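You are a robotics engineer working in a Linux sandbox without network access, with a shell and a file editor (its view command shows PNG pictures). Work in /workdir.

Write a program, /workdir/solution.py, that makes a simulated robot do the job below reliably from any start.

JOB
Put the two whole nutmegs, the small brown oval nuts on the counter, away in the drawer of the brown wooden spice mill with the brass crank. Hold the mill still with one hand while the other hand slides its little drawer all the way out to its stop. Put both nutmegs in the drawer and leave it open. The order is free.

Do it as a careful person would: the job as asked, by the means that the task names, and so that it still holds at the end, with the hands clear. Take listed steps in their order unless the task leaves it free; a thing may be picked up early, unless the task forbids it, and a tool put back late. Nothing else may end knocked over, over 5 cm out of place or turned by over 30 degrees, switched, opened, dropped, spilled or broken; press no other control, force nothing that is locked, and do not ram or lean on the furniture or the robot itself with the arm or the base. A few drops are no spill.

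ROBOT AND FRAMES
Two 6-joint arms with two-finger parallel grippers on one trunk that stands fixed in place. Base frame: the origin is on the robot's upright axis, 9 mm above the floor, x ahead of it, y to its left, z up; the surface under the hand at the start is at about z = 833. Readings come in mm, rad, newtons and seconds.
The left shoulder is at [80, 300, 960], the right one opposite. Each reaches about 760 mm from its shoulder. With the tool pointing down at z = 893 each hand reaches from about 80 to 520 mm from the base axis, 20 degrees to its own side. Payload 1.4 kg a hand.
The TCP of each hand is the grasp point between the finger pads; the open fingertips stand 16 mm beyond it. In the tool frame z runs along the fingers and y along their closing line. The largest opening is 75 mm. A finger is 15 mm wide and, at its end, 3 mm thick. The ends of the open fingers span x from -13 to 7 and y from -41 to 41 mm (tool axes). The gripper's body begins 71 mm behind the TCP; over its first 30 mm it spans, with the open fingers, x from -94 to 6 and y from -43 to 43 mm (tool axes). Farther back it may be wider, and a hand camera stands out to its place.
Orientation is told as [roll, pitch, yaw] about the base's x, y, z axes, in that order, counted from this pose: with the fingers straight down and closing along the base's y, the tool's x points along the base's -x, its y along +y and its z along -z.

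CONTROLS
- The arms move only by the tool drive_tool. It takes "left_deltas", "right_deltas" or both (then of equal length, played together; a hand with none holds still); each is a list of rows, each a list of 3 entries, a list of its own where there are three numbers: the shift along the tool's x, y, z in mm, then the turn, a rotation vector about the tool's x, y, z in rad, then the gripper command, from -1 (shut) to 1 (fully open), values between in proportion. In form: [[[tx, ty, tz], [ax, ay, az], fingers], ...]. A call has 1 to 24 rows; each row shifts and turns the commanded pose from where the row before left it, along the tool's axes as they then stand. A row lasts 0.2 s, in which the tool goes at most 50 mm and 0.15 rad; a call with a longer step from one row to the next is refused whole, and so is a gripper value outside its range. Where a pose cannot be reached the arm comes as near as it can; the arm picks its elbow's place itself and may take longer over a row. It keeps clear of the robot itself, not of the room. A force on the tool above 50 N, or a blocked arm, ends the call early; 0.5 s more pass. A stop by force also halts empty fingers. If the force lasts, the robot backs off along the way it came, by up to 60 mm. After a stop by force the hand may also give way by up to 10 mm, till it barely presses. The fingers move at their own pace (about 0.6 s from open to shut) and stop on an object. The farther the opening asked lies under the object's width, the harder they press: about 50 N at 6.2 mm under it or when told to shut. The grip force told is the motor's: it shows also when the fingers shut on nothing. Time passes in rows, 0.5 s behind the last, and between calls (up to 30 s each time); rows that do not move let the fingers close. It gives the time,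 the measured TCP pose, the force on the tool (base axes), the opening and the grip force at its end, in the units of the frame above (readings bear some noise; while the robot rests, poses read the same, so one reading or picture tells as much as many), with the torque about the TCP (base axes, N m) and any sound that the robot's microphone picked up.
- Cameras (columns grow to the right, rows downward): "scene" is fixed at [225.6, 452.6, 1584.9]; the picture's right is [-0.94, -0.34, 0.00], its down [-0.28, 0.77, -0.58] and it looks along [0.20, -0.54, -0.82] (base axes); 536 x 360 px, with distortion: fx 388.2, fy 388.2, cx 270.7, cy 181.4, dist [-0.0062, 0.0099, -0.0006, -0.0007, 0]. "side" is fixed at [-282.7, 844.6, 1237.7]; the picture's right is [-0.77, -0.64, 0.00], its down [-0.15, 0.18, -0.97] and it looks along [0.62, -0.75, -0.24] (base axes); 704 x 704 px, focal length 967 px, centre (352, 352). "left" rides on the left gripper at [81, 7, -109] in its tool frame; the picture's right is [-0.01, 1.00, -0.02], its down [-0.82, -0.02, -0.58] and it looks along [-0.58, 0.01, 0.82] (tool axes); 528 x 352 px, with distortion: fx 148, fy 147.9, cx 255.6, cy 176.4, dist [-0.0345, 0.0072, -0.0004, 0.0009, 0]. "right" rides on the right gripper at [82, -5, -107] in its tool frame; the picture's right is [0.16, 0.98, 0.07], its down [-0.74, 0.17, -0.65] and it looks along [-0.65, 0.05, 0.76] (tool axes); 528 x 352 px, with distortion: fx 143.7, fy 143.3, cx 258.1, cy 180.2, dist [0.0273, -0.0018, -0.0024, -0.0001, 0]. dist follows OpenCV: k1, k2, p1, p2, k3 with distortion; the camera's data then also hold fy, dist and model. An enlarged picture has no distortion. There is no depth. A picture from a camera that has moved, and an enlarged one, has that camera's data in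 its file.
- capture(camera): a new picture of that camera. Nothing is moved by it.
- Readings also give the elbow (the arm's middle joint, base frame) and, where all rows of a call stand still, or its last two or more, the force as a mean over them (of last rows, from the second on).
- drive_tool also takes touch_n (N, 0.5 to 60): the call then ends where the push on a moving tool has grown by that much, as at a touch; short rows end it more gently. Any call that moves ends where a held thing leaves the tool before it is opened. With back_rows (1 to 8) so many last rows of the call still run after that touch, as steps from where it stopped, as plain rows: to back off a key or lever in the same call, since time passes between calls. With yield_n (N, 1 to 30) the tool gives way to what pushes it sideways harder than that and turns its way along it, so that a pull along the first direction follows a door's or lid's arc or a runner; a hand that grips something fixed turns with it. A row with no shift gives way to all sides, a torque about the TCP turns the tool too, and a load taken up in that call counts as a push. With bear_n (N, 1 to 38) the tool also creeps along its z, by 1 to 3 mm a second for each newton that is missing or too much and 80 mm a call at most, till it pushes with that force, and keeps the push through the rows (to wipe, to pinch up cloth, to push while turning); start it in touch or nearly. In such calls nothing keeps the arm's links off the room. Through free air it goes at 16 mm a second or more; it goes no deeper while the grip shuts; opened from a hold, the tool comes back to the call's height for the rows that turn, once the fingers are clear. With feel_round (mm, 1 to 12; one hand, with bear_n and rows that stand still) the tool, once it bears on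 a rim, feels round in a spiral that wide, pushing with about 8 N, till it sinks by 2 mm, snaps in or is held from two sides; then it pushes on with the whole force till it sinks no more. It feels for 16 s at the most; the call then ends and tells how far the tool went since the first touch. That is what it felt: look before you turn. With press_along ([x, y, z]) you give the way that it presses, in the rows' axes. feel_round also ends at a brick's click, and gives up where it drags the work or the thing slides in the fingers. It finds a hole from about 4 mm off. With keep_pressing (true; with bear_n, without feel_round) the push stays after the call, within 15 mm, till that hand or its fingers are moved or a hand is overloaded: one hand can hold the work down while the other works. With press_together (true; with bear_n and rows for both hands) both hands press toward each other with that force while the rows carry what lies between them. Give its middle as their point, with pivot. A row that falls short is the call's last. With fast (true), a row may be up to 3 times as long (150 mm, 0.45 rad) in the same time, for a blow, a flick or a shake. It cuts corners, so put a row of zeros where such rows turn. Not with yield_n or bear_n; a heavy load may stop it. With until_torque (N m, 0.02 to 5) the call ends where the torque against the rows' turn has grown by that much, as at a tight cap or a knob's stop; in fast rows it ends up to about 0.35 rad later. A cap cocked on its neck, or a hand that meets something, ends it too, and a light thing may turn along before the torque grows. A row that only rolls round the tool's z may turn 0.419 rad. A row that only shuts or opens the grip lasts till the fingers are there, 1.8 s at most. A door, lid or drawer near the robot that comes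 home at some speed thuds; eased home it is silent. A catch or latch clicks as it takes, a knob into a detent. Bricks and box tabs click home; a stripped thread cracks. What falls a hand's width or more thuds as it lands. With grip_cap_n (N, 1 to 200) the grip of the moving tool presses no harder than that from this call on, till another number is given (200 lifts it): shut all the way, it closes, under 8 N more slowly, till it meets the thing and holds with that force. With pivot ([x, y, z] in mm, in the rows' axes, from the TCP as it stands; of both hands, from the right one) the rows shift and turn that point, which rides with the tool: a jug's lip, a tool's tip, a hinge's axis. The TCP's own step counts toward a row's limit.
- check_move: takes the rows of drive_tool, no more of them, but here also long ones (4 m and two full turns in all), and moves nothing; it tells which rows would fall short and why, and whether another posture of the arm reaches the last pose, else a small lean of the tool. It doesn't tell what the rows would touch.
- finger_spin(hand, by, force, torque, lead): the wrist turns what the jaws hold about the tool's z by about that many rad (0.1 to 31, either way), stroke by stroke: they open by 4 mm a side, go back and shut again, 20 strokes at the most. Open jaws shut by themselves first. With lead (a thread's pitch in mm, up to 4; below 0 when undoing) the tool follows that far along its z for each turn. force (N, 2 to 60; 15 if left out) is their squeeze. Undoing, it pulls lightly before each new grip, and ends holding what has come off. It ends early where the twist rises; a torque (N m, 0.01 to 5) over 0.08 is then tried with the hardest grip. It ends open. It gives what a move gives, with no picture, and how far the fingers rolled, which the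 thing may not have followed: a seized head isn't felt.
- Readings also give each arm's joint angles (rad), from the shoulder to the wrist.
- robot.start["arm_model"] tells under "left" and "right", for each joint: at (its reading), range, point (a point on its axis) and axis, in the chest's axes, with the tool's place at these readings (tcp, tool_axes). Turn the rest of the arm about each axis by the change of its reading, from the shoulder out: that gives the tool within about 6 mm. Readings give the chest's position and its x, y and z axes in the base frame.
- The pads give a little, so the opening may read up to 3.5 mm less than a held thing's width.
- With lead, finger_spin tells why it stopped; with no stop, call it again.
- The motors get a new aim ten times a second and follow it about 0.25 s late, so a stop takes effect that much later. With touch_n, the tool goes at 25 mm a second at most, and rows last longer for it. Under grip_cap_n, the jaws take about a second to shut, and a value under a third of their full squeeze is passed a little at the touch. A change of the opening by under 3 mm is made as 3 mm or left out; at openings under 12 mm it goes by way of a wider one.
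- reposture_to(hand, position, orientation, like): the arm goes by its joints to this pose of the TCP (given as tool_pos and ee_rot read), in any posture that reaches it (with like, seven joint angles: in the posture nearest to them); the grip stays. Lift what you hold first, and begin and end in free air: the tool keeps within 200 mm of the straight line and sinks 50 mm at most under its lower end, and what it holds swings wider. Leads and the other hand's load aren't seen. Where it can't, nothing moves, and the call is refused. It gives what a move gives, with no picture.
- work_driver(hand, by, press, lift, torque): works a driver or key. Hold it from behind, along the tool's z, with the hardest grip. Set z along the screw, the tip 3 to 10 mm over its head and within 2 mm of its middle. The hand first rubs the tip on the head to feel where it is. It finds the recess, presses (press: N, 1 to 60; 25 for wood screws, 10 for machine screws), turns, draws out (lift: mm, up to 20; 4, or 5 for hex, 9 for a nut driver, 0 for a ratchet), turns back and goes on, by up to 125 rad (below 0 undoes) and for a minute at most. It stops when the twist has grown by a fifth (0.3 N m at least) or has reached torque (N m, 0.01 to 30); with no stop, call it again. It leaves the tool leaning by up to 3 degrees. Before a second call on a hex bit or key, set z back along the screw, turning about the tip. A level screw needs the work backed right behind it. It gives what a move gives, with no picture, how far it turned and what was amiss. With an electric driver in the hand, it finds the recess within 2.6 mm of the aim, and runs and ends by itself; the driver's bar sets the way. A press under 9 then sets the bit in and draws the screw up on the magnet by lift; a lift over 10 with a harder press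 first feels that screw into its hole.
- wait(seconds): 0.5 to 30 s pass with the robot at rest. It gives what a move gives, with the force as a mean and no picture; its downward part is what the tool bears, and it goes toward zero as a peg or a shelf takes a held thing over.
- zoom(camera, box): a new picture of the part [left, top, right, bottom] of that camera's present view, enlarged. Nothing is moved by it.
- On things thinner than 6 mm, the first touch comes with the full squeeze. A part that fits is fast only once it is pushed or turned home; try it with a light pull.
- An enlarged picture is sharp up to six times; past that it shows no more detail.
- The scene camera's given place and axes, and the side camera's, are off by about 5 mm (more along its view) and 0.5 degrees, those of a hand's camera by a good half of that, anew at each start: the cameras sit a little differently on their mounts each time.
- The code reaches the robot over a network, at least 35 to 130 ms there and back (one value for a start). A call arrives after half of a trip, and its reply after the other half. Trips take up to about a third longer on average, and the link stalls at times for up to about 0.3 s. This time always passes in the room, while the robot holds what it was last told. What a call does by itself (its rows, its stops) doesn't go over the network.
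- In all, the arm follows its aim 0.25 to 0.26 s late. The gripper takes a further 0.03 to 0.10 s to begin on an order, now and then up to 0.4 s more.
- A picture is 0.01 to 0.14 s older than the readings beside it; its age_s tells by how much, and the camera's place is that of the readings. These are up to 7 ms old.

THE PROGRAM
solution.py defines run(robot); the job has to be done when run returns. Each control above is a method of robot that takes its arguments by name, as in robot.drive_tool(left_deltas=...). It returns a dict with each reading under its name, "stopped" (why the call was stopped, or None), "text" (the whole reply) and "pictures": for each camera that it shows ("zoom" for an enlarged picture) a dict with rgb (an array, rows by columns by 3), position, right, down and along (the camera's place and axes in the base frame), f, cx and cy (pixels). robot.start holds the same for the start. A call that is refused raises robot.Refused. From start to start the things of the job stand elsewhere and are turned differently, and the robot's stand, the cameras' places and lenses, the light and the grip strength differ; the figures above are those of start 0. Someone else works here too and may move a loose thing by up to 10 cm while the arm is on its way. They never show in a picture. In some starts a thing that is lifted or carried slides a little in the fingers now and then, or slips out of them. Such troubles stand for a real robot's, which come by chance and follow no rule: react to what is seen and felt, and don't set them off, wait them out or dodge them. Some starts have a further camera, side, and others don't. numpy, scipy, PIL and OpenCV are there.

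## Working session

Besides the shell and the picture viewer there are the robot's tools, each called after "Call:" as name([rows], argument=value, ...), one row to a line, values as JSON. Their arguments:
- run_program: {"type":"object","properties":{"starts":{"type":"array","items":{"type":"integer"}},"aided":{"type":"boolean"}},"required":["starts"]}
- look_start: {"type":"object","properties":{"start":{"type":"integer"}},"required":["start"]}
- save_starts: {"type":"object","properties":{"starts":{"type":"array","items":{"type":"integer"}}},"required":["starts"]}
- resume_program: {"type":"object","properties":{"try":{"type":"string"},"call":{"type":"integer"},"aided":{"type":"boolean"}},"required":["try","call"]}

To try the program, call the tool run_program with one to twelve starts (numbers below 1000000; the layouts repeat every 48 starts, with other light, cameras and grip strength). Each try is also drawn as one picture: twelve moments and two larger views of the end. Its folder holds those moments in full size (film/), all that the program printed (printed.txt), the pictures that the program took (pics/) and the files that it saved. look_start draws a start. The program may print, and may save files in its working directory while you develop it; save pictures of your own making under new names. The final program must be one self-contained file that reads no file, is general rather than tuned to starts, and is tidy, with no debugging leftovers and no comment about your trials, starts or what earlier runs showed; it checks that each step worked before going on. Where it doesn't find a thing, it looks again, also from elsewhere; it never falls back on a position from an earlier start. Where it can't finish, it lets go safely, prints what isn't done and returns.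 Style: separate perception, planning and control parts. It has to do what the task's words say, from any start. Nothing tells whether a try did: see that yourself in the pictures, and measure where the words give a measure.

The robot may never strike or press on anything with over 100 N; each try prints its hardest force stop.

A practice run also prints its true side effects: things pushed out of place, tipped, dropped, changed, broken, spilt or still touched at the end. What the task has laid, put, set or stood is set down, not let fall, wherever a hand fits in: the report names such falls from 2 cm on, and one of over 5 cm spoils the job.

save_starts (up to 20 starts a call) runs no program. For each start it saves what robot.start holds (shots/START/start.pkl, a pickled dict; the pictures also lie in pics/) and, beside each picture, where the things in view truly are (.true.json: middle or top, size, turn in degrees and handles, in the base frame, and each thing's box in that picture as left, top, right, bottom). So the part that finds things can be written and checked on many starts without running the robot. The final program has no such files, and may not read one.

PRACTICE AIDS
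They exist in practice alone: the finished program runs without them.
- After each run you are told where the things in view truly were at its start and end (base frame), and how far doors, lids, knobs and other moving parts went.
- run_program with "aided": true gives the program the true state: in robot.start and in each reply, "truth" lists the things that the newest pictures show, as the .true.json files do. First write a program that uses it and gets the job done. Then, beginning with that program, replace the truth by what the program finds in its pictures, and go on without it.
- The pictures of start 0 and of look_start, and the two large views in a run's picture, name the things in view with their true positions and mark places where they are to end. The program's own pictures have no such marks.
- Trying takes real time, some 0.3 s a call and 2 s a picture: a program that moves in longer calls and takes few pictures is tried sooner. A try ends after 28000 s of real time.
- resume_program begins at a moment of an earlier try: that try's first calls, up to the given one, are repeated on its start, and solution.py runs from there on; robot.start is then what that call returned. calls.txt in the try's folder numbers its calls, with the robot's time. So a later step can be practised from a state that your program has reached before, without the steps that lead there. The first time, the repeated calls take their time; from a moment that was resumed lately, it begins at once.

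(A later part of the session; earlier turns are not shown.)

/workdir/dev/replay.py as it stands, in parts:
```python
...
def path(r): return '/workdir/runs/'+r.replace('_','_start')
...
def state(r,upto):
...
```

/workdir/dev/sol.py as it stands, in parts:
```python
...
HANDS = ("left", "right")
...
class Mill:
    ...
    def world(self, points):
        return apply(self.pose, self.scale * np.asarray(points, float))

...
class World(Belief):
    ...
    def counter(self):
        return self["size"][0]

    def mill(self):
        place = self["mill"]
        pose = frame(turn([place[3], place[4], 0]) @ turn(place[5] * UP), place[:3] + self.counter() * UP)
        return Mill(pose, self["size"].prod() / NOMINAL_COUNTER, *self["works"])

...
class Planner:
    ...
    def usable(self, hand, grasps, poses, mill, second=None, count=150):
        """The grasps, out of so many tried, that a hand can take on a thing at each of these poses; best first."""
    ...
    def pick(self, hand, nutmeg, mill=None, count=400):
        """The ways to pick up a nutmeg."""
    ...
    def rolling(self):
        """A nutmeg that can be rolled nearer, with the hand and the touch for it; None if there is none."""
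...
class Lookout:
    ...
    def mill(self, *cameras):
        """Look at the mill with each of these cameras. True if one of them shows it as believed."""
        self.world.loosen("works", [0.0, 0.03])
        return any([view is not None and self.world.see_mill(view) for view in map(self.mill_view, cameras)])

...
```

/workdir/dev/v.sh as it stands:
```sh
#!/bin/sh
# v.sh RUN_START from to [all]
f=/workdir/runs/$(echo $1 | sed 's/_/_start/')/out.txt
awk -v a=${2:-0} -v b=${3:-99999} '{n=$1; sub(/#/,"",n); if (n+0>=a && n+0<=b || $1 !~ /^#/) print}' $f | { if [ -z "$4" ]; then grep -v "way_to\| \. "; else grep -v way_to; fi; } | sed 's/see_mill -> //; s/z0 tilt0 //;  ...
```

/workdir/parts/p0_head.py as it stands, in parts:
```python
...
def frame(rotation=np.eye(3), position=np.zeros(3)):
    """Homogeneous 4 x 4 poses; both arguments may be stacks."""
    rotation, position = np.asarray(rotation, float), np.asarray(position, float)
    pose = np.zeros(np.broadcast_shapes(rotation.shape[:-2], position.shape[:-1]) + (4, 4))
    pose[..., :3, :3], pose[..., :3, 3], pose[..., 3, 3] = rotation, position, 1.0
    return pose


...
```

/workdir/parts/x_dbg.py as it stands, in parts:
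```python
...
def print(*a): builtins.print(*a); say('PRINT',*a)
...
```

View /workdir/runs/023_start307/film.png

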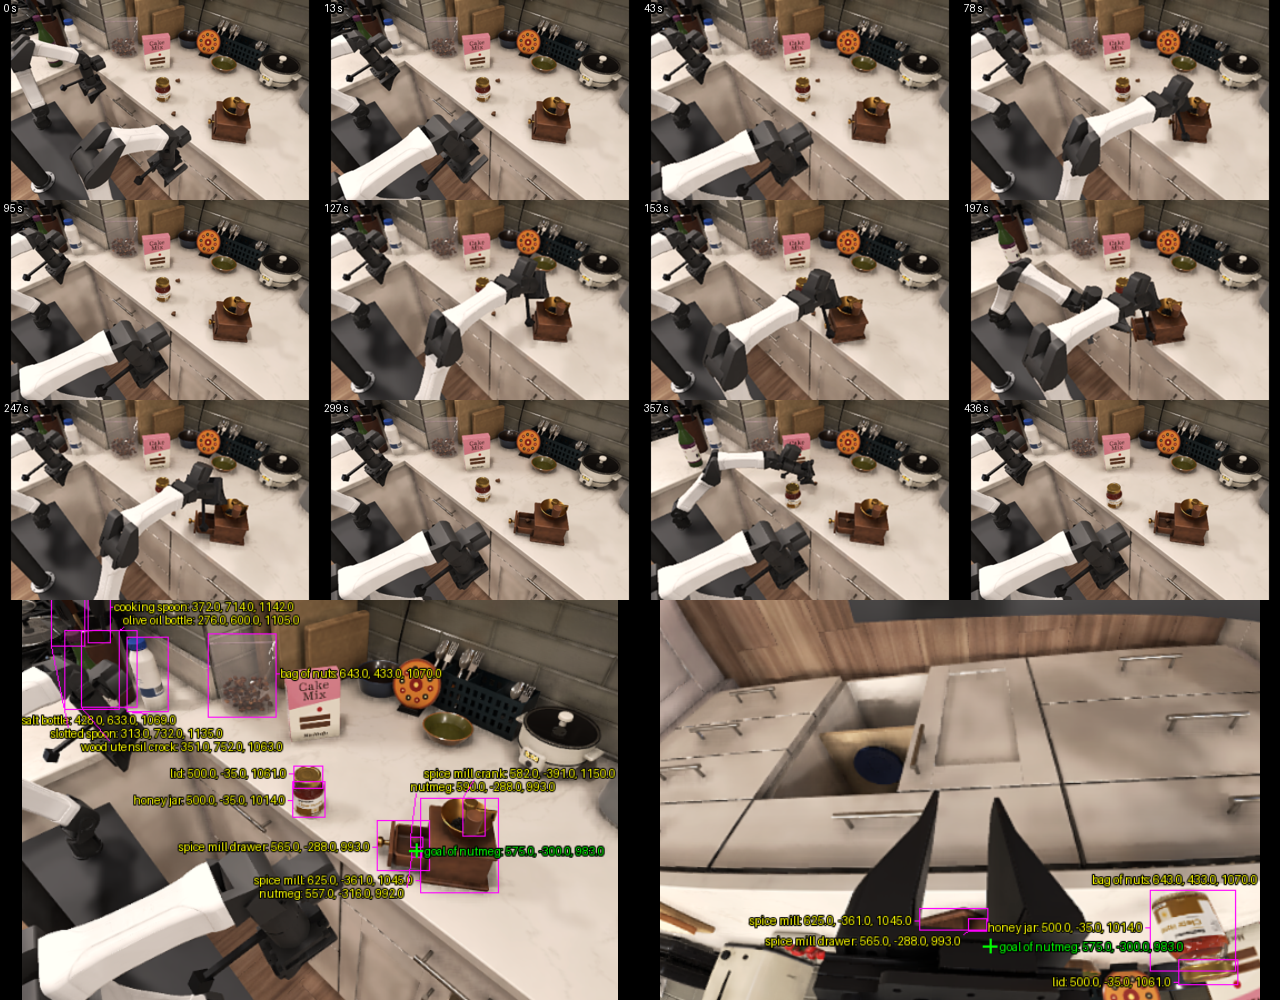

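```bash
cd /workdir && cat runs/023_start307/out.txt | cut -c1-600 | tail -30
```

```text
  #328 see_mill -> right ok 253/0.92 z0 tilt0 slide 64.8 ERR [14.5  2.3 -1.4] yaw0 (foot 964 tilt 0) s0.992 drawer 74/74 crank -5/360 
  #329 . r n6 t422 [ 551.4 -305.4 1042.4] F [ 5.6 -0.3  2.5] w 20.7 16 
  #329 move -> 1.1 mm 0.3 deg 
  #330 see_mill -> right ok 234/0.91 z0 tilt0 slide 64.8 ERR [14.5  2.3 -1.5] yaw0 (foot 964 tilt 0) s0.992 drawer 74/74 crank -5/360 
 #331 . r n8 t424 [ 554.9 -303.3 1013.4] F [ 8.6 -0.3  4.5] w 20.7 16 
#332 . r n1 t425 [ 553.9 -303.5 1010.4] F [-2.2  0.4 -1.5] w 20.7 17 
#333 . r n3 t426 [ 553.9 -303.7 1010.4] F [-3.  -0.3 -3. ] w 30.6 0 
#334 . r n8 t428 [ 545.  -304.4 1073.9] F [-5.4  0.4 -2.8] w 30.6 0 
#334 move -> 1.0 mm 0.2 deg 
#334 answer_pull -> 0.0 
#334 way_to -> right 5 
#335 . r n13 t432 [ 208.6 -332.5 1028.4] F [1.2 0.  0.2] w 30.6 0 
#339 see_mill -> scene ok 230/0.88 z0 tilt0 slide 64.8 ERR [14.5  2.3 -1.5] yaw0 (foot 964 tilt 0) s0.992 drawer 74/74 crank -5/360 
#339 see_mill -> right ok 29/0.85 z0 tilt0 slide 64.8 ERR [14.5  2.4 -1.5] yaw0 (foot 964 tilt 0) s0.992 drawer 74/74 crank -5/360 
#339 see_mill -> left ok 93/0.94 z0 tilt0 slide 64.8 ERR [14.5  2.4 -1.5] yaw0 (foot 964 tilt 0) s0.992 drawer 74/74 crank -5/360 
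#339 see_mill -> side ok 283/0.94 z0 tilt0 slide 64.8 ERR [14.5  2.4 -1.5] yaw0 (foot 964 tilt 0) s0.992 drawer 74/74 crank -5/360 
#339 see_drawer -> 64.8 
#339 put_nutmeg_in -> spot [78.6 12.9 21. ] 
#339 inspect 
 #340 see_mill -> scene ok 233/0.89 z0 tilt0 slide 64.8 ERR [14.5  2.4 -1.5] yaw0 (foot 964 tilt 0) s0.992 drawer 74/74 crank -5/360 
 #341 see_mill -> side ok 284/0.94 z0 tilt0 slide 64.8 ERR [14.5  2.4 -1.5] yaw0 (foot 964 tilt 0) s0.992 drawer 74/74 crank -5/360 
 #342 see_mill -> left ok 95/0.96 z0 tilt0 slide 64.8 ERR [14.5  2.4 -1.4] yaw0 (foot 964 tilt 0) s0.992 drawer 74/74 crank -5/360 
 #343 see_mill -> right ok 30/0.83 z0 tilt0 slide 64.8 ERR [14.5  2.4 -1.4] yaw0 (foot 964 tilt 0) s0.992 drawer 74/74 crank -5/360 
 #347 see_mill -> scene ok 231/0.88 z0 tilt0 slide 64.8 ERR [14.5  2.4 -1.4] yaw0 (foot 964 tilt 0) s0.992 drawer 74/74 crank -5/360 
 #347 see_mill -> right ok 30/0.86 z0 tilt0 slide 64.8 ERR [14.5  2.4 -1.4] yaw0 (foot 964 tilt 0) s0.992 drawer 74/74 crank -5/360 
 #347 see_mill -> left ok 95/0.96 z0 tilt0 slide 64.8 ERR [14.5  2.4 -1.4] yaw0 (foot 964 tilt 0) s0.992 drawer 74/74 crank -5/360 
 #347 see_mill -> side ok 283/0.94 z0 tilt0 slide 64.8 ERR [14.5  2.5 -1.4] yaw0 (foot 964 tilt 0) s0.992 drawer 74/74 crank -5/360 
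 #347 see_drawer -> 64.8 
 #351 strays -> [] 
#351 END t 431.7 cpu 63
```

```bash
cd /workdir/dev && cat > /tmp/t.py <<'EOF'
import sys; sys.path.insert(0,'/workdir/dev')
from lib import *
from replay import state
job=state('023_307',250); P=job.planner; n=P.nutmegs[0]; mill=P.world.mill()
print('bases',[P.world.bodies[h].arm.base for h in HANDS],'counter',P.world.counter())
for c in (8,5,2,-1,-4,-7,-15,-30,-100):
    P.caution=c
    out=[]
    for h in HANDS:
        g=P.pick(h,n,count=600); r=P.usable(h,P.rolls,[frame(position=n)],mill,count=2000)
        out.append((h,len(g),g.merit[:1].round(1),len(r),r.merit[:1].round(1), r.poses[:1,:3,2].round(2)))
    print(c,out, P.rolling() is not None)
EOF
python /tmp/t.py; sed -n 1,200p ../parts/p5_room.py | grep -n "def \|class "
```

```text
bases [array([ 60. , 300.1, 960. ]), array([  60. , -299.9,  960. ])] counter 963.3411883969343
8 [('left', 1, array([-39.2]), 0, array([], dtype=float64), array([], shape=(0, 3), dtype=float64)), ('right', 0, array([], dtype=float64), 0, array([], dtype=float64), array([], shape=(0, 3), dtype=float64))] False
5 [('left', 1, array([-23.]), 1, array([-36.5]), array([[ 0.91,  0.06, -0.41]])), ('right', 0, array([], dtype=float64), 0, array([], dtype=float64), array([], shape=(0, 3), dtype=float64))] False
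2 [('left', 8, array([-22.3]), 12, array([-16.1]), array([[ 0.91, -0.06, -0.41]])), ('right', 0, array([], dtype=float64), 0, array([], dtype=float64), array([], shape=(0, 3), dtype=float64))] False
-1 [('left', 25, array([-19.3]), 49, array([0.8]), array([[ 0.91, -0.06, -0.41]])), ('right', 0, array([], dtype=float64), 1, array([-35.8]), array([[ 0.82,  0.44, -0.37]]))] False
-4 [('left', 49, array([-4.]), 92, array([1.1]), array([[ 0.93,  0.  , -0.37]])), ('right', 0, array([], dtype=float64), 9, array([-17.2]), array([[ 0.82,  0.44, -0.37]]))] False
-7 [('left', 87, array([-3.9]), 148, array([1.3]), array([[ 0.92, -0.06, -0.37]])), ('right', 0, array([], dtype=float64), 21, array([-0.3]), array([[ 0.82,  0.44, -0.37]]))] False
-15 [('left', 193, array([-3.7]), 544, array([1.9]), array([[ 0.71, -0.68, -0.17]])), ('right', 0, array([], dtype=float64), 147, array([1.3]), array([[ 0.89,  0.33, -0.31]]))] True
-30 [('left', 229, array([-3.4]), 1343, array([2.3]), array([[ 0.71, -0.68, -0.17]])), ('right', 10, array([-4.5]), 698, array([1.8]), array([[ 0.9 ,  0.33, -0.28]]))] True
-100 [('left', 234, array([-3.3]), 1756, array([2.5]), array([[ 0.75, -0.63, -0.17]])), ('right', 13, array([-4.5]), 1418, array([2.5]), array([[ 0.75,  0.63, -0.17]]))] True
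3:def spot_nutmegs(view, mill, height):
46:def track_nutmeg(view, mill, place):
61:def compact_hulls(mask):
74:def counter_marks(view, mill, height):
92:def votes(sights, points, strict=False):
104:def lies_free(sights, place):
110:class Room:
117:    def __init__(self, sights, mill, height, nutmegs):
146:    def bareness(self, points):
150:    def front_edge(self, mill):
161:    def depth(self, points):
165:    def above(self, points):
170:    def distance(self, points):
177:def agreed_nutmegs(views, mill, height, least=0.0):
189:    def support(group):
195:    def distinct(group, better):
```

```bash
cd /workdir && cat parts/p5_room.py
```

```text
def spot_nutmegs(view, mill, height):
    """Pixels and places of the small brown ovals that a picture shows lying free on the counter."""
    blue = view.tone[..., 2]
    free = (view.clear > 0) & ~view.silhouette(mill, 3.0)
    free[[0, -1]], free[:, [0, -1]] = False, False
    labels, _ = ndimage.label((view.brown > 0.3) & (blue < 0.45) & free)
    radius = NUTMEG * mill.scale
    found = []
    for label, box in enumerate(ndimage.find_objects(labels), 1):
        middle = np.array([box[1].start + box[1].stop - 1, box[0].start + box[0].stop - 1]) / 2
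        place = view.meet(middle, height + radius)
        if np.hypot(place[0], abs(place[1]) - 300) > 1000:
            continue
        span = int(2.5 * np.abs(view.project(place + radius * np.eye(3)) - middle).max()) + 3
        window = tuple(slice(max(part.start - span, 0), part.stop + span) for part in box)
        seed = labels[window] == label
        dark, ground = np.percentile(blue[window][seed], 50), np.percentile(blue[window][free[window]], 65)
        patches, _ = ndimage.label((blue[window] < 0.58 * dark + 0.42 * ground) & free[window])
        blob = patches == max(np.bincount(patches[seed]).argmax(), 1)
        if blob.sum() < 8 or blob.sum() > blob[1:-1, 1:-1].sum() or ground < max(0.35, 2 * dark):
            continue
        red, green, _ = view.tone[window][blob].mean(0)
        if red > 2.05 * green or view.brown[window][blob].mean() < 0.35:
            continue
        apart = ndimage.distance_transform_edt(~blob)
        ring = view.tone[window][(apart > 0.15 * span) & (apart < 0.4 * span) & free[window]]
        plain = (ring[:, 2] > 0.6 * ground) & (ring.max(1) < 1.3 * ring.min(1))
        if np.mean(~free[window][apart == 1]) > 0.15 or plain.sum() <= 0.8 * len(ring):
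            continue
        pixels = np.argwhere(blob)[:, ::-1] + [window[1].start, window[0].start]
        cloud = view.rays(pixels.astype(float)) * norm(place - view.pose[:3, 3]) / radius
        spread, axes = np.linalg.eigh(np.cov(cloud.T))
        lengthwise = (cloud - cloud.mean(0)) @ axes[:, 2]
        waist, bellies = np.sum(np.abs(lengthwise) < 0.3), np.sum(np.abs(np.abs(lengthwise) - 0.9) < 0.15)
        halves = (lengthwise > 0) & (spread[2] > 0.72) & (waist < 0.92 * bellies)
        for half in np.unique(halves):
            narrow, long = 2 * np.sqrt(np.abs(np.linalg.eigvalsh(np.cov(cloud[halves == half].T, ddof=0))[1:]))
            if 0.68 < narrow < 1.35 and long < 1.7:
                found.append(pixels[halves == half].mean(0))
    found = np.array([pixel for k, pixel in enumerate(found) if all(norm(pixel - seen) > 3 for seen in found[:k])])
    return found.reshape(-1, 2), view.meet(found.reshape(-1, 2), height + radius)


def track_nutmeg(view, mill, place):
    """The pixel of a nutmeg that lies close to a place, though partly hidden; None if there is none."""
    radius = NUTMEG * mill.scale
    across, down = np.meshgrid(*[np.arange(-36.0, 37)] * 2)
    facing = tool_frame(place, place - view.pose[:3, 3], view.pose[:3, 1])
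    pixels = view.project(apply(facing, np.stack([across, down, 0 * down], -1)))
    usable = view.shows(pixels) & (sample(view.silhouette(mill, 1.5).astype(np.float32), pixels) < 0.5)
    brown = sample(ramp(view.brown, 0.15, 0.45) * ramp(view.tone[..., 2], 0.55, 0.4), pixels)
    apart = np.hypot(across, down)
    disc, ring = apart[18:-18, 18:-18] < radius, np.abs(apart[18:-18, 18:-18] - 1.5 * radius) < 0.25 * radius
    score = (cv2.filter2D((2.0 * brown - 1) * usable, -1, disc / disc.sum())
             - 1.5 * cv2.filter2D(1.0 * brown * usable, -1, ring / ring.sum()) - apart / 150 - (apart > 16))
    return pixels.reshape(-1, 2)[score.argmax()] if score.max() > 0.2 else None


def compact_hulls(mask):
    """The convex hulls of a mask's compact blobs; they take in the pale flanks that merge with the counter."""
    count, labels, stats, _ = cv2.connectedComponentsWithStats(mask.astype(np.uint8))
    hulls = np.zeros(mask.shape, np.uint8)
    for label in range(1, count):
        _, _, width, height, area = stats[label]
        if area > 60 and max(width, height) < 0.35 * min(mask.shape):
            hull = cv2.convexHull(cv2.findNonZero((labels == label).astype(np.uint8)))
            if cv2.contourArea(hull) < 3.5 * area:
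                cv2.fillConvexPoly(hulls, hull, 1)
    return hulls > 0


def counter_marks(view, mill, height):
    """1 where a picture shows bare counter (large, even, whitish patches), -1 where another thing, 0 if unsure."""
    logs = np.log(view.tone)
    light = cv2.GaussianBlur(logs.mean(-1), (0, 0), 0.7)
    tint = cv2.GaussianBlur(logs - logs.mean(-1, keepdims=True), (0, 0), 1.3)
    change = np.hypot(*np.gradient(light)) + 2.5 * norm(np.hypot(*np.gradient(tint, axis=(0, 1))))
    whitish = (light > -1.1) & (norm(tint) < 0.13) & (view.clear > 0)
    limit = max(0.024, 2.6 * np.percentile(change[whitish], 30)) if whitish.any() else 0.0
    labels, count = ndimage.label(ndimage.binary_opening(whitish & (change < limit), np.ones((3, 3))))
    spots = view.project(np.stack(grid(np.arange(-300.0, 1100, 10), np.arange(-1200.0, 1200, 10), [height]), -1))
    column, row = np.round(spots[view.shows(spots)]).astype(int).T
    large = np.bincount(labels[row, column], minlength=count + 1) > 400
    large[0] = False
    bare, even = (ndimage.binary_dilation(mask, np.ones((5, 5))) & whitish for mask in (large[labels], labels > 0))
    covered = ~(even | (view.clear == 0) | view.silhouette(mill, 10.0))
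    return ((bare & ~compact_hulls(covered)) * 1.0 - covered).astype(np.float32)


def votes(sights, points, strict=False):
    """From how many places bare counter was seen behind these points, and from how many something else.

    If strict, whatever is not surely bare counter counts as something else."""
    eyes, places = np.array([view.pose[:3, 3] for view, _ in sights]), {}
    for eye, (view, marks) in zip(eyes, sights):
        pixels, place = view.project(points), np.argmax(norm(eyes - eye) < 70)
        vote = np.sign(sample(marks, pixels) - 0.5) if strict else sample(marks, pixels)
        places[place] = places.get(place, 0) + vote * view.shows(pixels)
    return sum(vote > 0.4 for vote in places.values()), sum(vote < -0.4 for vote in places.values())


def lies_free(sights, place):
    """Whether the air over a place is clear: the brown foot of a bottle may look like a nutmeg."""
    bare, covered = votes(sights, place + np.array([[24], [34], [44], [54]]) * UP)
    return bare.sum() > 0.15 * (covered.sum() - 12)


class Room:
    """What stands in the way: the counter up to its front edge, all on it that was not seen through, and the robot's stand."""

    CELL = 10.0
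    STAND = (Block((-115, -435, 0), (155, 435, 860)), Block((-85, -35, 0), (-15, 35, 1500), 30.0),
             Block((-110, -125, 1465), (170, 125, 1650)))

    def __init__(self, sights, mill, height, nutmegs):
        self.height = height
        self.origin = np.array([-300.0, -1100.0, height])
        cells = self.origin + self.CELL * np.stack(np.meshgrid(range(131), range(221), [0], indexing="ij"), -1)[:, :, 0]
        bare, covered = votes(sights, cells, strict=True)
        self.evidence = ((bare - 0.6 * covered) / np.sqrt(bare + covered + 1)).astype(np.float32)
        self.inward, self.edge = self.front_edge(mill)
        self.proven = self.depth(mill.pose[:3, 3])
        bare, covered = votes(sights, cells)
        solid = (bare <= 0.22 * covered) & (self.depth(cells) > 25)
        solid &= MILL["plinth"].distance(mill.local(cells)) > np.where(covered > 0, 25, 90)
        for nutmeg in nutmegs:
            solid &= norm(cells - nutmeg) > 34
        solid = ndimage.binary_opening(solid, np.ones((3, 3)))
        bare, _ = votes(sights, cells[solid][:, None] + self.CELL * np.arange(int(29 * mill.scale))[:, None] * UP)
        self.tops = np.full(solid.shape, -1)
        self.tops[solid] = np.cumsum(np.where(bare > 0, -1, 1), 1).argmax(1) + 1
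        real = (self.tops > 7) | ndimage.binary_erosion(solid, np.ones((5, 5)))
        self.tops[~ndimage.binary_propagation(real, mask=solid)] = -1
        along = np.cross(UP, self.inward)
        ends = np.array([[60, 300, 0], [60, -300, 0], mill.pose[:3, 3]]) @ along
        beside = (cells @ along < ends.min() - 280) | (cells @ along > ends.max() + 280)
        self.tops[beside & (self.depth(cells) <= 25)] = 32
        levels = np.arange(64)
        cupboards = (self.depth(cells) > 270 * mill.scale)[..., None] & (levels > 43 * mill.scale)
        empty = (levels > self.tops[..., None]) & ~cupboards
        outside, inside = (ndimage.distance_transform_edt(part).astype(np.float32) for part in (empty, ~empty))
        self.field = self.CELL * (outside - np.maximum(inside - 1, 0) - 0.3)

    def bareness(self, points):
        """How surely the counter is bare under these points; below 0 where it is covered or missing."""
        return sample(self.evidence, (points - self.origin)[..., 1::-1] / self.CELL)

    def front_edge(self, mill):
        """The line between robot and mill with the most bare counter behind it and the least before it."""
        angle, depth = grid(np.radians(np.arange(-110, 111, 1.0)), np.arange(40.0, 420, 5))
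        inward = heading(angle)
        edge = inward @ mill.pose[:3, 3] - depth
        possible = edge > 60 * inward[:, 0] + 300 * np.abs(inward[:, 1]) + 50
        inward, edge, depth = inward[possible, None], edge[possible], depth[possible, None, None]
        line = mill.pose[:3, 3] - depth * inward + np.cross(UP, inward) * np.arange(-450, 451, 30)[:, None]
        score = sum(np.sign(step) * self.bareness(line + step * inward).sum(1) for step in (-40, -20, -6, 6, 20, 40))
        return inward[score.argmax(), 0], edge[score.argmax()]

    def depth(self, points):
        """How far points lie behind the counter's front edge."""
        return points @ self.inward - self.edge

    def above(self, points):
        """Distance of points from the counter and the cabinets under it."""
        rise, before = points[..., 2] - self.height, -35 - self.depth(points)
        return np.where(before > 0, np.hypot(before, np.maximum(rise, 0)), rise)

    def distance(self, points):
        """Distance of points from all else."""
        index = np.moveaxis((points - self.origin) / self.CELL, -1, 0)
        nearest = ndimage.map_coordinates(self.field, index, order=1, mode="nearest")
        return np.min([nearest] + [part.distance(points) for part in self.STAND], 0)


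def agreed_nutmegs(views, mill, height, least=0.0):
    """The places on the counter where most pictures show a nutmeg, best first."""
    sightings = [(place, view) for view in views for place in spot_nutmegs(view, mill, height)[1]]
    groups = []
    for place, view in sorted(sightings, key=lambda seen: unit(seen[0] - seen[1].pose[:3, 3])[2]):
        misses = [norm(np.cross(group[0][0] - place, unit(place - view.pose[:3, 3])))
                  if all(view is not seen for _, seen in group) else np.inf for group in groups]
        if min(misses, default=np.inf) < 14:
            groups[np.argmin(misses)].append((place, view))
        else:
            groups.append([(place, view)])

    def support(group):
        pixels = [(view, view.project(group[0][0])) for view in views]
        bare = sum(view.shows(pixel) and sample(view.tone, pixel)[2] > 0.7 for view, pixel in pixels
                   if all(view is not seen for _, seen in group))
        return len(group) - 0.7 * bare

    def distinct(group, better):
        return norm(group[0][0] - better[0][0]) > 45 or any(view is seen for _, view in group for _, seen in better)

    groups = sorted((group for group in groups if support(group) > least), key=support, reverse=True)
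    return [group[0][0] for k, group in enumerate(groups) if all(distinct(group, better) for better in groups[:k])]
```

```bash
cd /workdir && grep -n "STROKE" parts/p7_plan.py && dev/v.sh 023_253 134 185 all | cut -c1-170 | grep -v "scene\|side" | head -70
```

```text
5:STROKE = 60.0
116:            for k, end in enumerate(nutmeg - STROKE * unit(grasps.poses[:, :3, 2] * [1, 1, 0])):
 #134  l n19 t168 [578 -24.8 1050.5] F [-4.6 1.6 0.6] w 38.9 0 
 #135 left 79/0.93 [4.3 7.3 1.5] yaw1 
 #136  l n2 t169 [575.9 -30 1048.5] F [0.8 -0.2 2.3] w 38.9 0 
 #136 1.3 mm 0.2 
 #137 left 73/0.87 [4.3 7.3 1.4] yaw1 
 #138  l n5 t171 [572.7 -50.3 1040.4] F [-6.3 3.2 -0.2] w 38.9 0 
 #138 0.9 mm 0.3 
 #139 left 69/0.87 [4.3 7.4 1.4] yaw1 
 #140  l n6 t173 [570.7 -72.1 1037.3] F [-6 3.6 -0.2] w 38.9 0 
 #141  l n1 t174 [571.6 -73.1 1036.9] F [0 0.2 0.1] w 38.9 0 
 #142  l n1 t175 [570.9 -72.3 1035.6] F [-1.8 1.3 -0.1] w 38.9 0 
 #142 0.6 mm 0.1 
 #143  l n3 t176 [571.2 -72.4 1035.4] F [1.7 -0.3 1.6] w 22.2 56 
 #144  l n7 t178 [591.7 -58.2 1034.4] F [-8.5 2.9 -0.2] w 22.2 56 
 #144 answer_pull -> 0.0 
 #147 left NO 6/0.10 14/0.19 
 #147 see_drawer -> 20.1 
 #148  l n7 t181 [615.5 -43.9 1034.6] F [-9.9 2.6 -1.9] w 22.2 56 
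 #148 answer_pull -> 0.0 
 #151 left NO 32/0.33 31/0.32 
 #151 see_drawer -> 42.6 
 #152  l n7 t184 [634.7 -33.5 1037.1] F [-9.9 3.2 -1.7] w 22.2 57 
 #152 answer_pull -> 0.0 
 #155 left NO 19/0.21 23/0.26 
 #155 see_drawer -> 58.7 
 #156  l n5 t187 [642.3 -29.4 1038.6] F [-10.7 2.5 -1.1] w 22.2 57 
 #156 answer_pull -> 0.0 
 #159 left NO 25/0.28 25/0.27 
 #159 see_drawer -> 64.3 
 #160  l n6 t190 [646.3 -28.6 1040.5] F [-8.7 1.8 -0.4] w 22.2 57 
 #160 answer_pull -> 0.0 
 #163 left NO 18/0.22 26/0.31 
 #163 see_drawer -> 65.2 
 #164  l n12 t194 [649.1 -27.9 1039.6] F [2.6 -2.7 5.8] w 22.2 56 
 #165  l n7 t196 [648.5 -27.8 1040.6] F [2.6 -1.4 4.2] w 22.2 57 
 #165 answer_pull -> 0.0 
 #168 left NO 16/0.19 19/0.23 
 #168 see_drawer -> 65.1 
 #169  l n14 t201 [650.1 -28 1037.6] F [-5.1 1.5 7.8] w 22.2 56 
 #170  l n10 t203 [649.9 -27.8 1040.7] F [0.7 -1.7 3.9] w 22.2 57 
 #170 answer_pull -> 0.0 
 #173 left NO 20/0.24 18/0.19 
 #173 see_drawer -> 65.1 
 #174  l n9 t207 [649.5 -28 1038.8] F [-2.2 1.2 6.5] w 22.2 57 
 #175  l n9 t209 [649 -27.5 1040.3] F [-4 -0.1 3.2] w 22.2 57 
 #175 answer_pull -> 0.0 
 #178 left NO 14/0.17 22/0.24 
 #178 see_drawer -> 65.1 
 #179  l n11 t213 [650.6 -27.6 1038.3] F [-6.8 0.6 7.3] w 22.2 57 
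 #180  l n10 t216 [648.9 -27.3 1040.2] F [-5.3 1.3 2.1] w 22.2 57 
 #180 answer_pull -> 0.0 
 #183 left NO 9/0.11 25/0.27 
 #183 see_drawer -> 65.1 
 #184  l n12 t220 [649.3 -28 1037.9] F [1.2 -0.8 9.3] w 22.2 56 
 #185  l n10 t222 [648.8 -27.8 1039.6] F [-8.3 1.5 4.2] w 22.2 56 
 #185 answer_pull -> 0.0 
```

```bash
cd /workdir && cat parts/p8_rig.py
```

```text
# ----------------------------------------------------------------------------------------------
# Control
# ----------------------------------------------------------------------------------------------

STIFFNESS = np.array([80e3, 80e3, 80e3, 10e3, 10e3, 10e3])
FRICTION = np.array([0.004, 0.0115, 0.008, 0.007, 0.007, 0.005])


class Rig:
    """Drives the soft arms to true poses and takes pictures, keeping the world's estimate up to date."""

    def __init__(self, robot):
        self.robot = robot
        self.state = robot.start
        chest = np.array(self.state["chest position"])
        self.arms = {hand: Arm(self.state["arm_model"][hand], chest) for hand in HANDS}
        cameras = {hand: inverse(self.reading(hand)) @ View(hand, self.state["pictures"][hand]).told for hand in HANDS}
        self.world = World({hand: Body(self.arms[hand], cameras[hand]) for hand in HANDS})
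        self.planner = Planner(self.world)
        self.take(self.state)
        self.command = dict(self.world.angles)
        self.opening = dict.fromkeys(HANDS, FULL_OPENING)
        self.load = dict.fromkeys(HANDS, np.zeros(6))
        self.adrift = set(HANDS)

    def reading(self, hand):
        """The tool's pose as the motors tell it."""
        axes = Rotation.from_euler("xyz", self.state[hand + "_ee_rot"]).as_matrix() * [-1, 1, -1]
        return frame(axes, self.state[hand + "_tool_pos"])

    def call(self, control, **arguments):
        try:
            return getattr(self.robot, control)(**arguments)
        except self.robot.Refused as refusal:
            raise Failure(f"{control} was refused ({refusal})") from refusal

    def take(self, state):
        self.state = state
        for hand in HANDS:
            self.world.moved(hand, self.arms[hand].solve(self.reading(hand)), state[hand + "_width"])

    def motor_angles(self, hand, poses):
        """What the motors read when the tool truly has these poses."""
        return self.arms[hand].solve(poses @ inverse(nudge(self.world[hand, "play"]))) - self.world[hand, "joints"]

    def brace(self, hand, angles):
        """By how much the command has to lead these angles for the hand to exert its force and torque (tool axes)."""
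        return self.arms[hand].rates(angles) @ self.load[hand] / STIFFNESS

    def give(self, hand, direction):
        """By how many mm a newton along a direction moves the tool."""
        levers = self.arms[hand].rates(self.world.angles[hand])[:, :3] @ (direction @ self.world.tool(hand)[:3, :3])
        return np.sum(levers ** 2 / STIFFNESS)

    def force(self, hand):
        """The force that the tool exerts, going by how far the joints trail their command."""
        angles, doubt = self.world.angles[hand], FRICTION * STIFFNESS + 200
        levers, torques = self.arms[hand].rates(angles)[:, :3], STIFFNESS * (self.command[hand] - angles)
        return self.world.tool(hand)[:3, :3] @ np.linalg.lstsq(levers / doubt[:, None], torques / doubt, rcond=None)[0]

    def play(self, hand, commands, **options):
        """Command these joint angles, one set a row, as far as the arm can follow."""
        fingers = float(np.clip(2 * self.opening[hand] / FULL_OPENING - 1, -1, 1))
        for first in range(0, len(commands), 24):
            angles = np.array([self.command[hand], *commands[first:first + 24]])
            poses = self.arms[hand].pose(angles)
            rows = [[step[:3, 3].tolist(), turn_vector(step[:3, :3]).tolist(), fingers]
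                    for step in inverse(poses[:-1]) @ poses[1:]]
            self.take(self.call("drive_tool", **{hand + "_deltas": rows}, **options))
            self.command[hand] = angles[-1]
            if self.state["stopped"]:
                self.command, self.adrift = dict(self.world.angles), set(HANDS)
                raise Failure(self.state["stopped"])
            if "out of reach" in self.state["text"]:
                self.command[hand] = self.world.angles[hand]
                self.adrift.add(hand)
                return

    def anchor(self, hand):
        """Command the present pose anew: a move that was cut short leaves the commanded pose only roughly known."""
        self.adrift.discard(hand)
        self.load[hand] = self.load[hand] * (self.world.width[hand] > 1)
        angles = self.world.angles[hand] + self.brace(hand, self.world.angles[hand])
        pose = self.arms[hand].pose(angles)
        orientation = Rotation.from_matrix(pose[:3, :3] * [-1, 1, -1]).as_euler("xyz")
        self.take(self.call("reposture_to", hand=hand, position=pose[:3, 3].tolist(), orientation=orientation.tolist(),
                            like=self.state[hand + "_joint angles"]))
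        self.command[hand] = angles

    def settle(self):
        """Let the arms come to rest, and take command of those that were stopped."""
        self.take(self.call("wait", seconds=1.0))
        for hand in sorted(self.adrift):
            self.anchor(hand)

    def sweep(self, hand, commands, pace):
        """Run through closely spaced joint angles at up to pace mm a row, easing in and out."""
        arm = self.arms[hand]
        commands = np.vstack([self.command[hand], np.clip(commands, arm.low + [0.02, 0.02, 0.2, 0.02, 0.02, 0.02], arm.high - 0.02)])
        poses = arm.pose(commands)
        steps = inverse(poses[:-1]) @ poses[1:]
        swiftest = min(pace / 200, 0.13)
        cost = np.max([norm(steps[:, :3, 3]) / pace, norm(turn_vector(steps[:, :3, :3])) / swiftest,
                       np.abs(np.diff(commands, axis=0)).max(1) / (1.5 * swiftest)], 0)
        done = np.concatenate([[0], np.cumsum(cost + 1e-6)])
        count = int(np.ceil(done[-1])) + (2 if done[-1] > 1.5 else 0)
        speed = np.minimum(np.minimum(np.arange(count) + 1, count - np.arange(count)), 3)
        places = np.cumsum(speed) / speed.sum() * done[-1]
        self.play(hand, np.stack([np.interp(places, done, joint) for joint in commands.T], -1))

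    def follow(self, hand, path, pace=35.0):
        """Run along true joint angles through free air."""
        line = fill_in(path, JOINT_LEVERS, 5.0)[1:]
        lead = np.linspace(1, 0, len(line) + 1)[1:, None] * (self.command[hand] - self.world.angles[hand])
        self.sweep(hand, line - self.world[hand, "joints"] + lead, pace)

    def draw_back(self, hand):
        """Bring an outstretched hand level towards the trunk, out from under whatever may be above it."""
        tool, base = self.world.tool(hand), self.arms[hand].base
        if norm((tool[:3, 3] - base)[:2]) > 220:
            self.glide(hand, shifted(tool, 60 * unit((base * [1, 0.5, 0] - tool[:3, 3]) * [1, 1, 0])), 25.0)

    def travel(self, hand, goal, laden=False):
        """Take an arm round all that is in the way to true joint angles."""
        width = max(self.opening[hand], self.world.width[hand])
        if hand in self.adrift:
            self.anchor(hand)
        if norm((goal - self.world.joints(hand)) * JOINT_LEVERS) > 25:
            self.follow(hand, self.planner.way_to(hand, goal, width, laden), 20.0 if laden else 35.0)
            if np.abs(goal - self.world.joints(hand)).max() > 0.06:
                self.adrift.add(hand)
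                raise Failure(f"the {hand} arm was held up on its way")

    def trace(self, hand, poses, pace):
        """Run through closely spaced true poses, with the command leading by what load and friction take."""
        now, angles = self.world.angles[hand], self.motor_angles(hand, poses)
        lead = self.command[hand] - now - self.brace(hand, now)
        rubbing = FRICTION * np.sign(angles - now) - np.clip(lead, -1.2 * FRICTION, 1.2 * FRICTION)
        lead = lead + 0.85 * rubbing * (1 - np.exp(-np.abs(angles - now) / 0.003))
        self.sweep(hand, angles + self.brace(hand, angles) + lead, pace)

    def glide(self, hand, target, pace=10.0):
        self.trace(hand, between(self.world.tool(hand), target, np.linspace(0, 1, 9)[1:]), pace)

    def move(self, hand, target, pace=10.0, within=1.2, tries=3):
        """Go straight to a true pose, work off what the soft joints leave, and tell how far off the tool ends."""
        self.glide(hand, target, pace)
        for _ in range(tries):
            distance, angle = gap(self.world.tool(hand), target)
            if (distance < within and angle < 0.03) or distance > 20:
                break
            self.glide(hand, between(self.world.tool(hand), target, 0.8), pace)
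        return gap(self.world.tool(hand), target)[0]

    def touch_down(self, hand, target):
        """Go to a pose and on below it until the hand comes no lower. False if it meets nothing."""
        for depth in np.arange(2.0, 23, 4):
            height = self.world.tool(hand)[2, 3]
            self.glide(hand, shifted(target, -depth * UP), 6.0)
            if self.world.tool(hand)[2, 3] > max(height - 1.3, target[2, 3] - depth + 4):
                return True
        return False

    def push(self, hand, force, point):
        """Let the hand exert a further force (N) at a point of what it holds."""
        before, tool = self.brace(hand, self.world.angles[hand]), self.world.tool(hand)
        self.load[hand] = self.load[hand] + ([force, np.cross(point - tool[:3, 3], force)] @ tool[:3, :3]).ravel()
        change = self.brace(hand, self.world.angles[hand]) - before
        self.sweep(hand, self.command[hand] + np.linspace(0, 1, 9)[1:, None] * change, 6.0)

    def relax(self, hand, share=1.0):
        """Bring the command back to where the hand is, so that it stops pushing."""
        self.load[hand] = np.zeros(6)
        change = self.world.angles[hand] - self.command[hand]
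        self.sweep(hand, self.command[hand] + np.linspace(0, share, 5)[1:, None] * change, 5.0)

    def fingers(self, hand, opening, **options):
        self.opening[hand] = opening
        self.play(hand, [self.command[hand]] * 3, **options)

    def view(self, camera, box=None):
        """A new picture, enlarged if a box is given."""
        if box is None:
            picture = self.call("capture", camera=camera)["pictures"][camera]
        else:
            picture = self.call("zoom", camera=camera, box=[int(edge) for edge in box])["pictures"]["zoom"]
        return self.world.masked(View(camera, picture))
```

```bash
cd /workdir && grep -n "see_mill -> scene" runs/023_start253/out.txt | awk -F'#' '{print $2}' | awk '$1>140 && $1<275 {print $1, $(NF-3), $(NF-2)}' | tr '\n' ';' ; echo; dev/v.sh 023_253 109 134 | cut -c1-150 | grep -i "approach\|PRINT\|pull\|mm"; dev/v.sh 023_253 245 268 all | cut -c1-150 | grep -v "scene\|side"
```

```text
147 drawer 23/75;151 drawer 48/75;155 drawer 67/75;159 drawer 74/75;163 drawer 75/75;168 drawer 75/75;173 drawer 75/75;178 drawer 75/75;183 drawer 75/75;188 drawer 75/75;193 drawer 75/75;198 drawer 75/75;203 drawer 75/75;208 drawer 75/75;213 drawer 74/75;218 drawer 74/75;223 drawer 69/75;228 drawer 69/75;233 drawer 74/75;238 drawer 74/75;243 drawer 73/75;248 drawer 68/75;253 drawer 61/75;258 drawer 60/75;268 drawer 61/75;270 drawer 61/75;
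 #109 approach left merit -1.3 z[0.5 -0.8 -0.3] y[-0 0.3 -1]
 #113 2.1 mm 0.3 
 #116 1.2 mm 0.2 
 #120 7.2 mm 1.7 
#120 PRINT Setback: the left hand stays 7 mm short of its aim.
 #124 4.6 mm 0.3 
 #124 answer_pull -> 0.0 
 #133 pull_drawer ['left']
 #133 approach left merit -1.9 z[0.5 -0.8 -0.4] y[-0.2 0.3 -0.9]
 #245  l n10 t294 [642.2 -38.5 1040.1] F [-6.1 4 4.1] w 22.2 57 
 #245 answer_pull -> 0.0 
 #248 left NO 14/0.16 19/0.21 
 #248 see_drawer -> 58.9 
 #249  l n7 t298 [637.8 -44.2 1038.7] F [-6.7 6.8 7] w 22.2 56 
 #250  l n8 t300 [637.2 -43.5 1040.5] F [-7.2 4.7 2.2] w 22.2 57 
 #250 answer_pull -> 0.0 
 #253 left NO 26/0.26 32/0.41 
 #253 see_drawer -> 53.2 
 #254  l n5 t303 [637.7 -47 1039.9] F [-4.7 6.2 3.7] w 22.2 56 
 #255  l n7 t305 [637.4 -46.2 1041.3] F [3.6 1.3 3.5] w 22.2 57 
 #255 answer_pull -> 0.0 
 #258 left NO 15/0.15 20/0.18 
 #258 see_drawer -> 52.1 
 #259  l n5 t308 [637.1 -45.4 1041.8] F [-8.4 3.4 -0.5] w 22.2 57 
 #260  l n3 t309 [638.7 -45.7 1038] F [5.7 -2.2 2.6] w 39.2 0 
 #261  l n8 t311 [640.8 -3.8 1046.8] F [9.3 -2.3 1] w 39.2 0 
 #262  l n1 t312 [643.8 -3.3 1038.7] F [10.5 -1.9 1.1] w 39.2 0 
 #262 14.7 mm 1.7 
 #262 answer_pull -> 0.0 
 #263 left 92/0.88 slide 53.4 @512,-117,121 [9.6 8.3 1.5] drawer 61/75 
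 #264  l n19 t317 [231.4 328.3 1025.4] F [2.3 -1.1 3.7] w 39.2 0 
 #268 right 170/0.91 slide 52.3 [7 6.2 1.7] drawer 61/75 
 #268 left 178/0.79 slide 52.7 [6.8 6.5 1.9] drawer 61/75 
 #268 see_drawer -> 52.6 
#268 PRINT Setback: the drawer is not out to its stop.
#268 recover 
```

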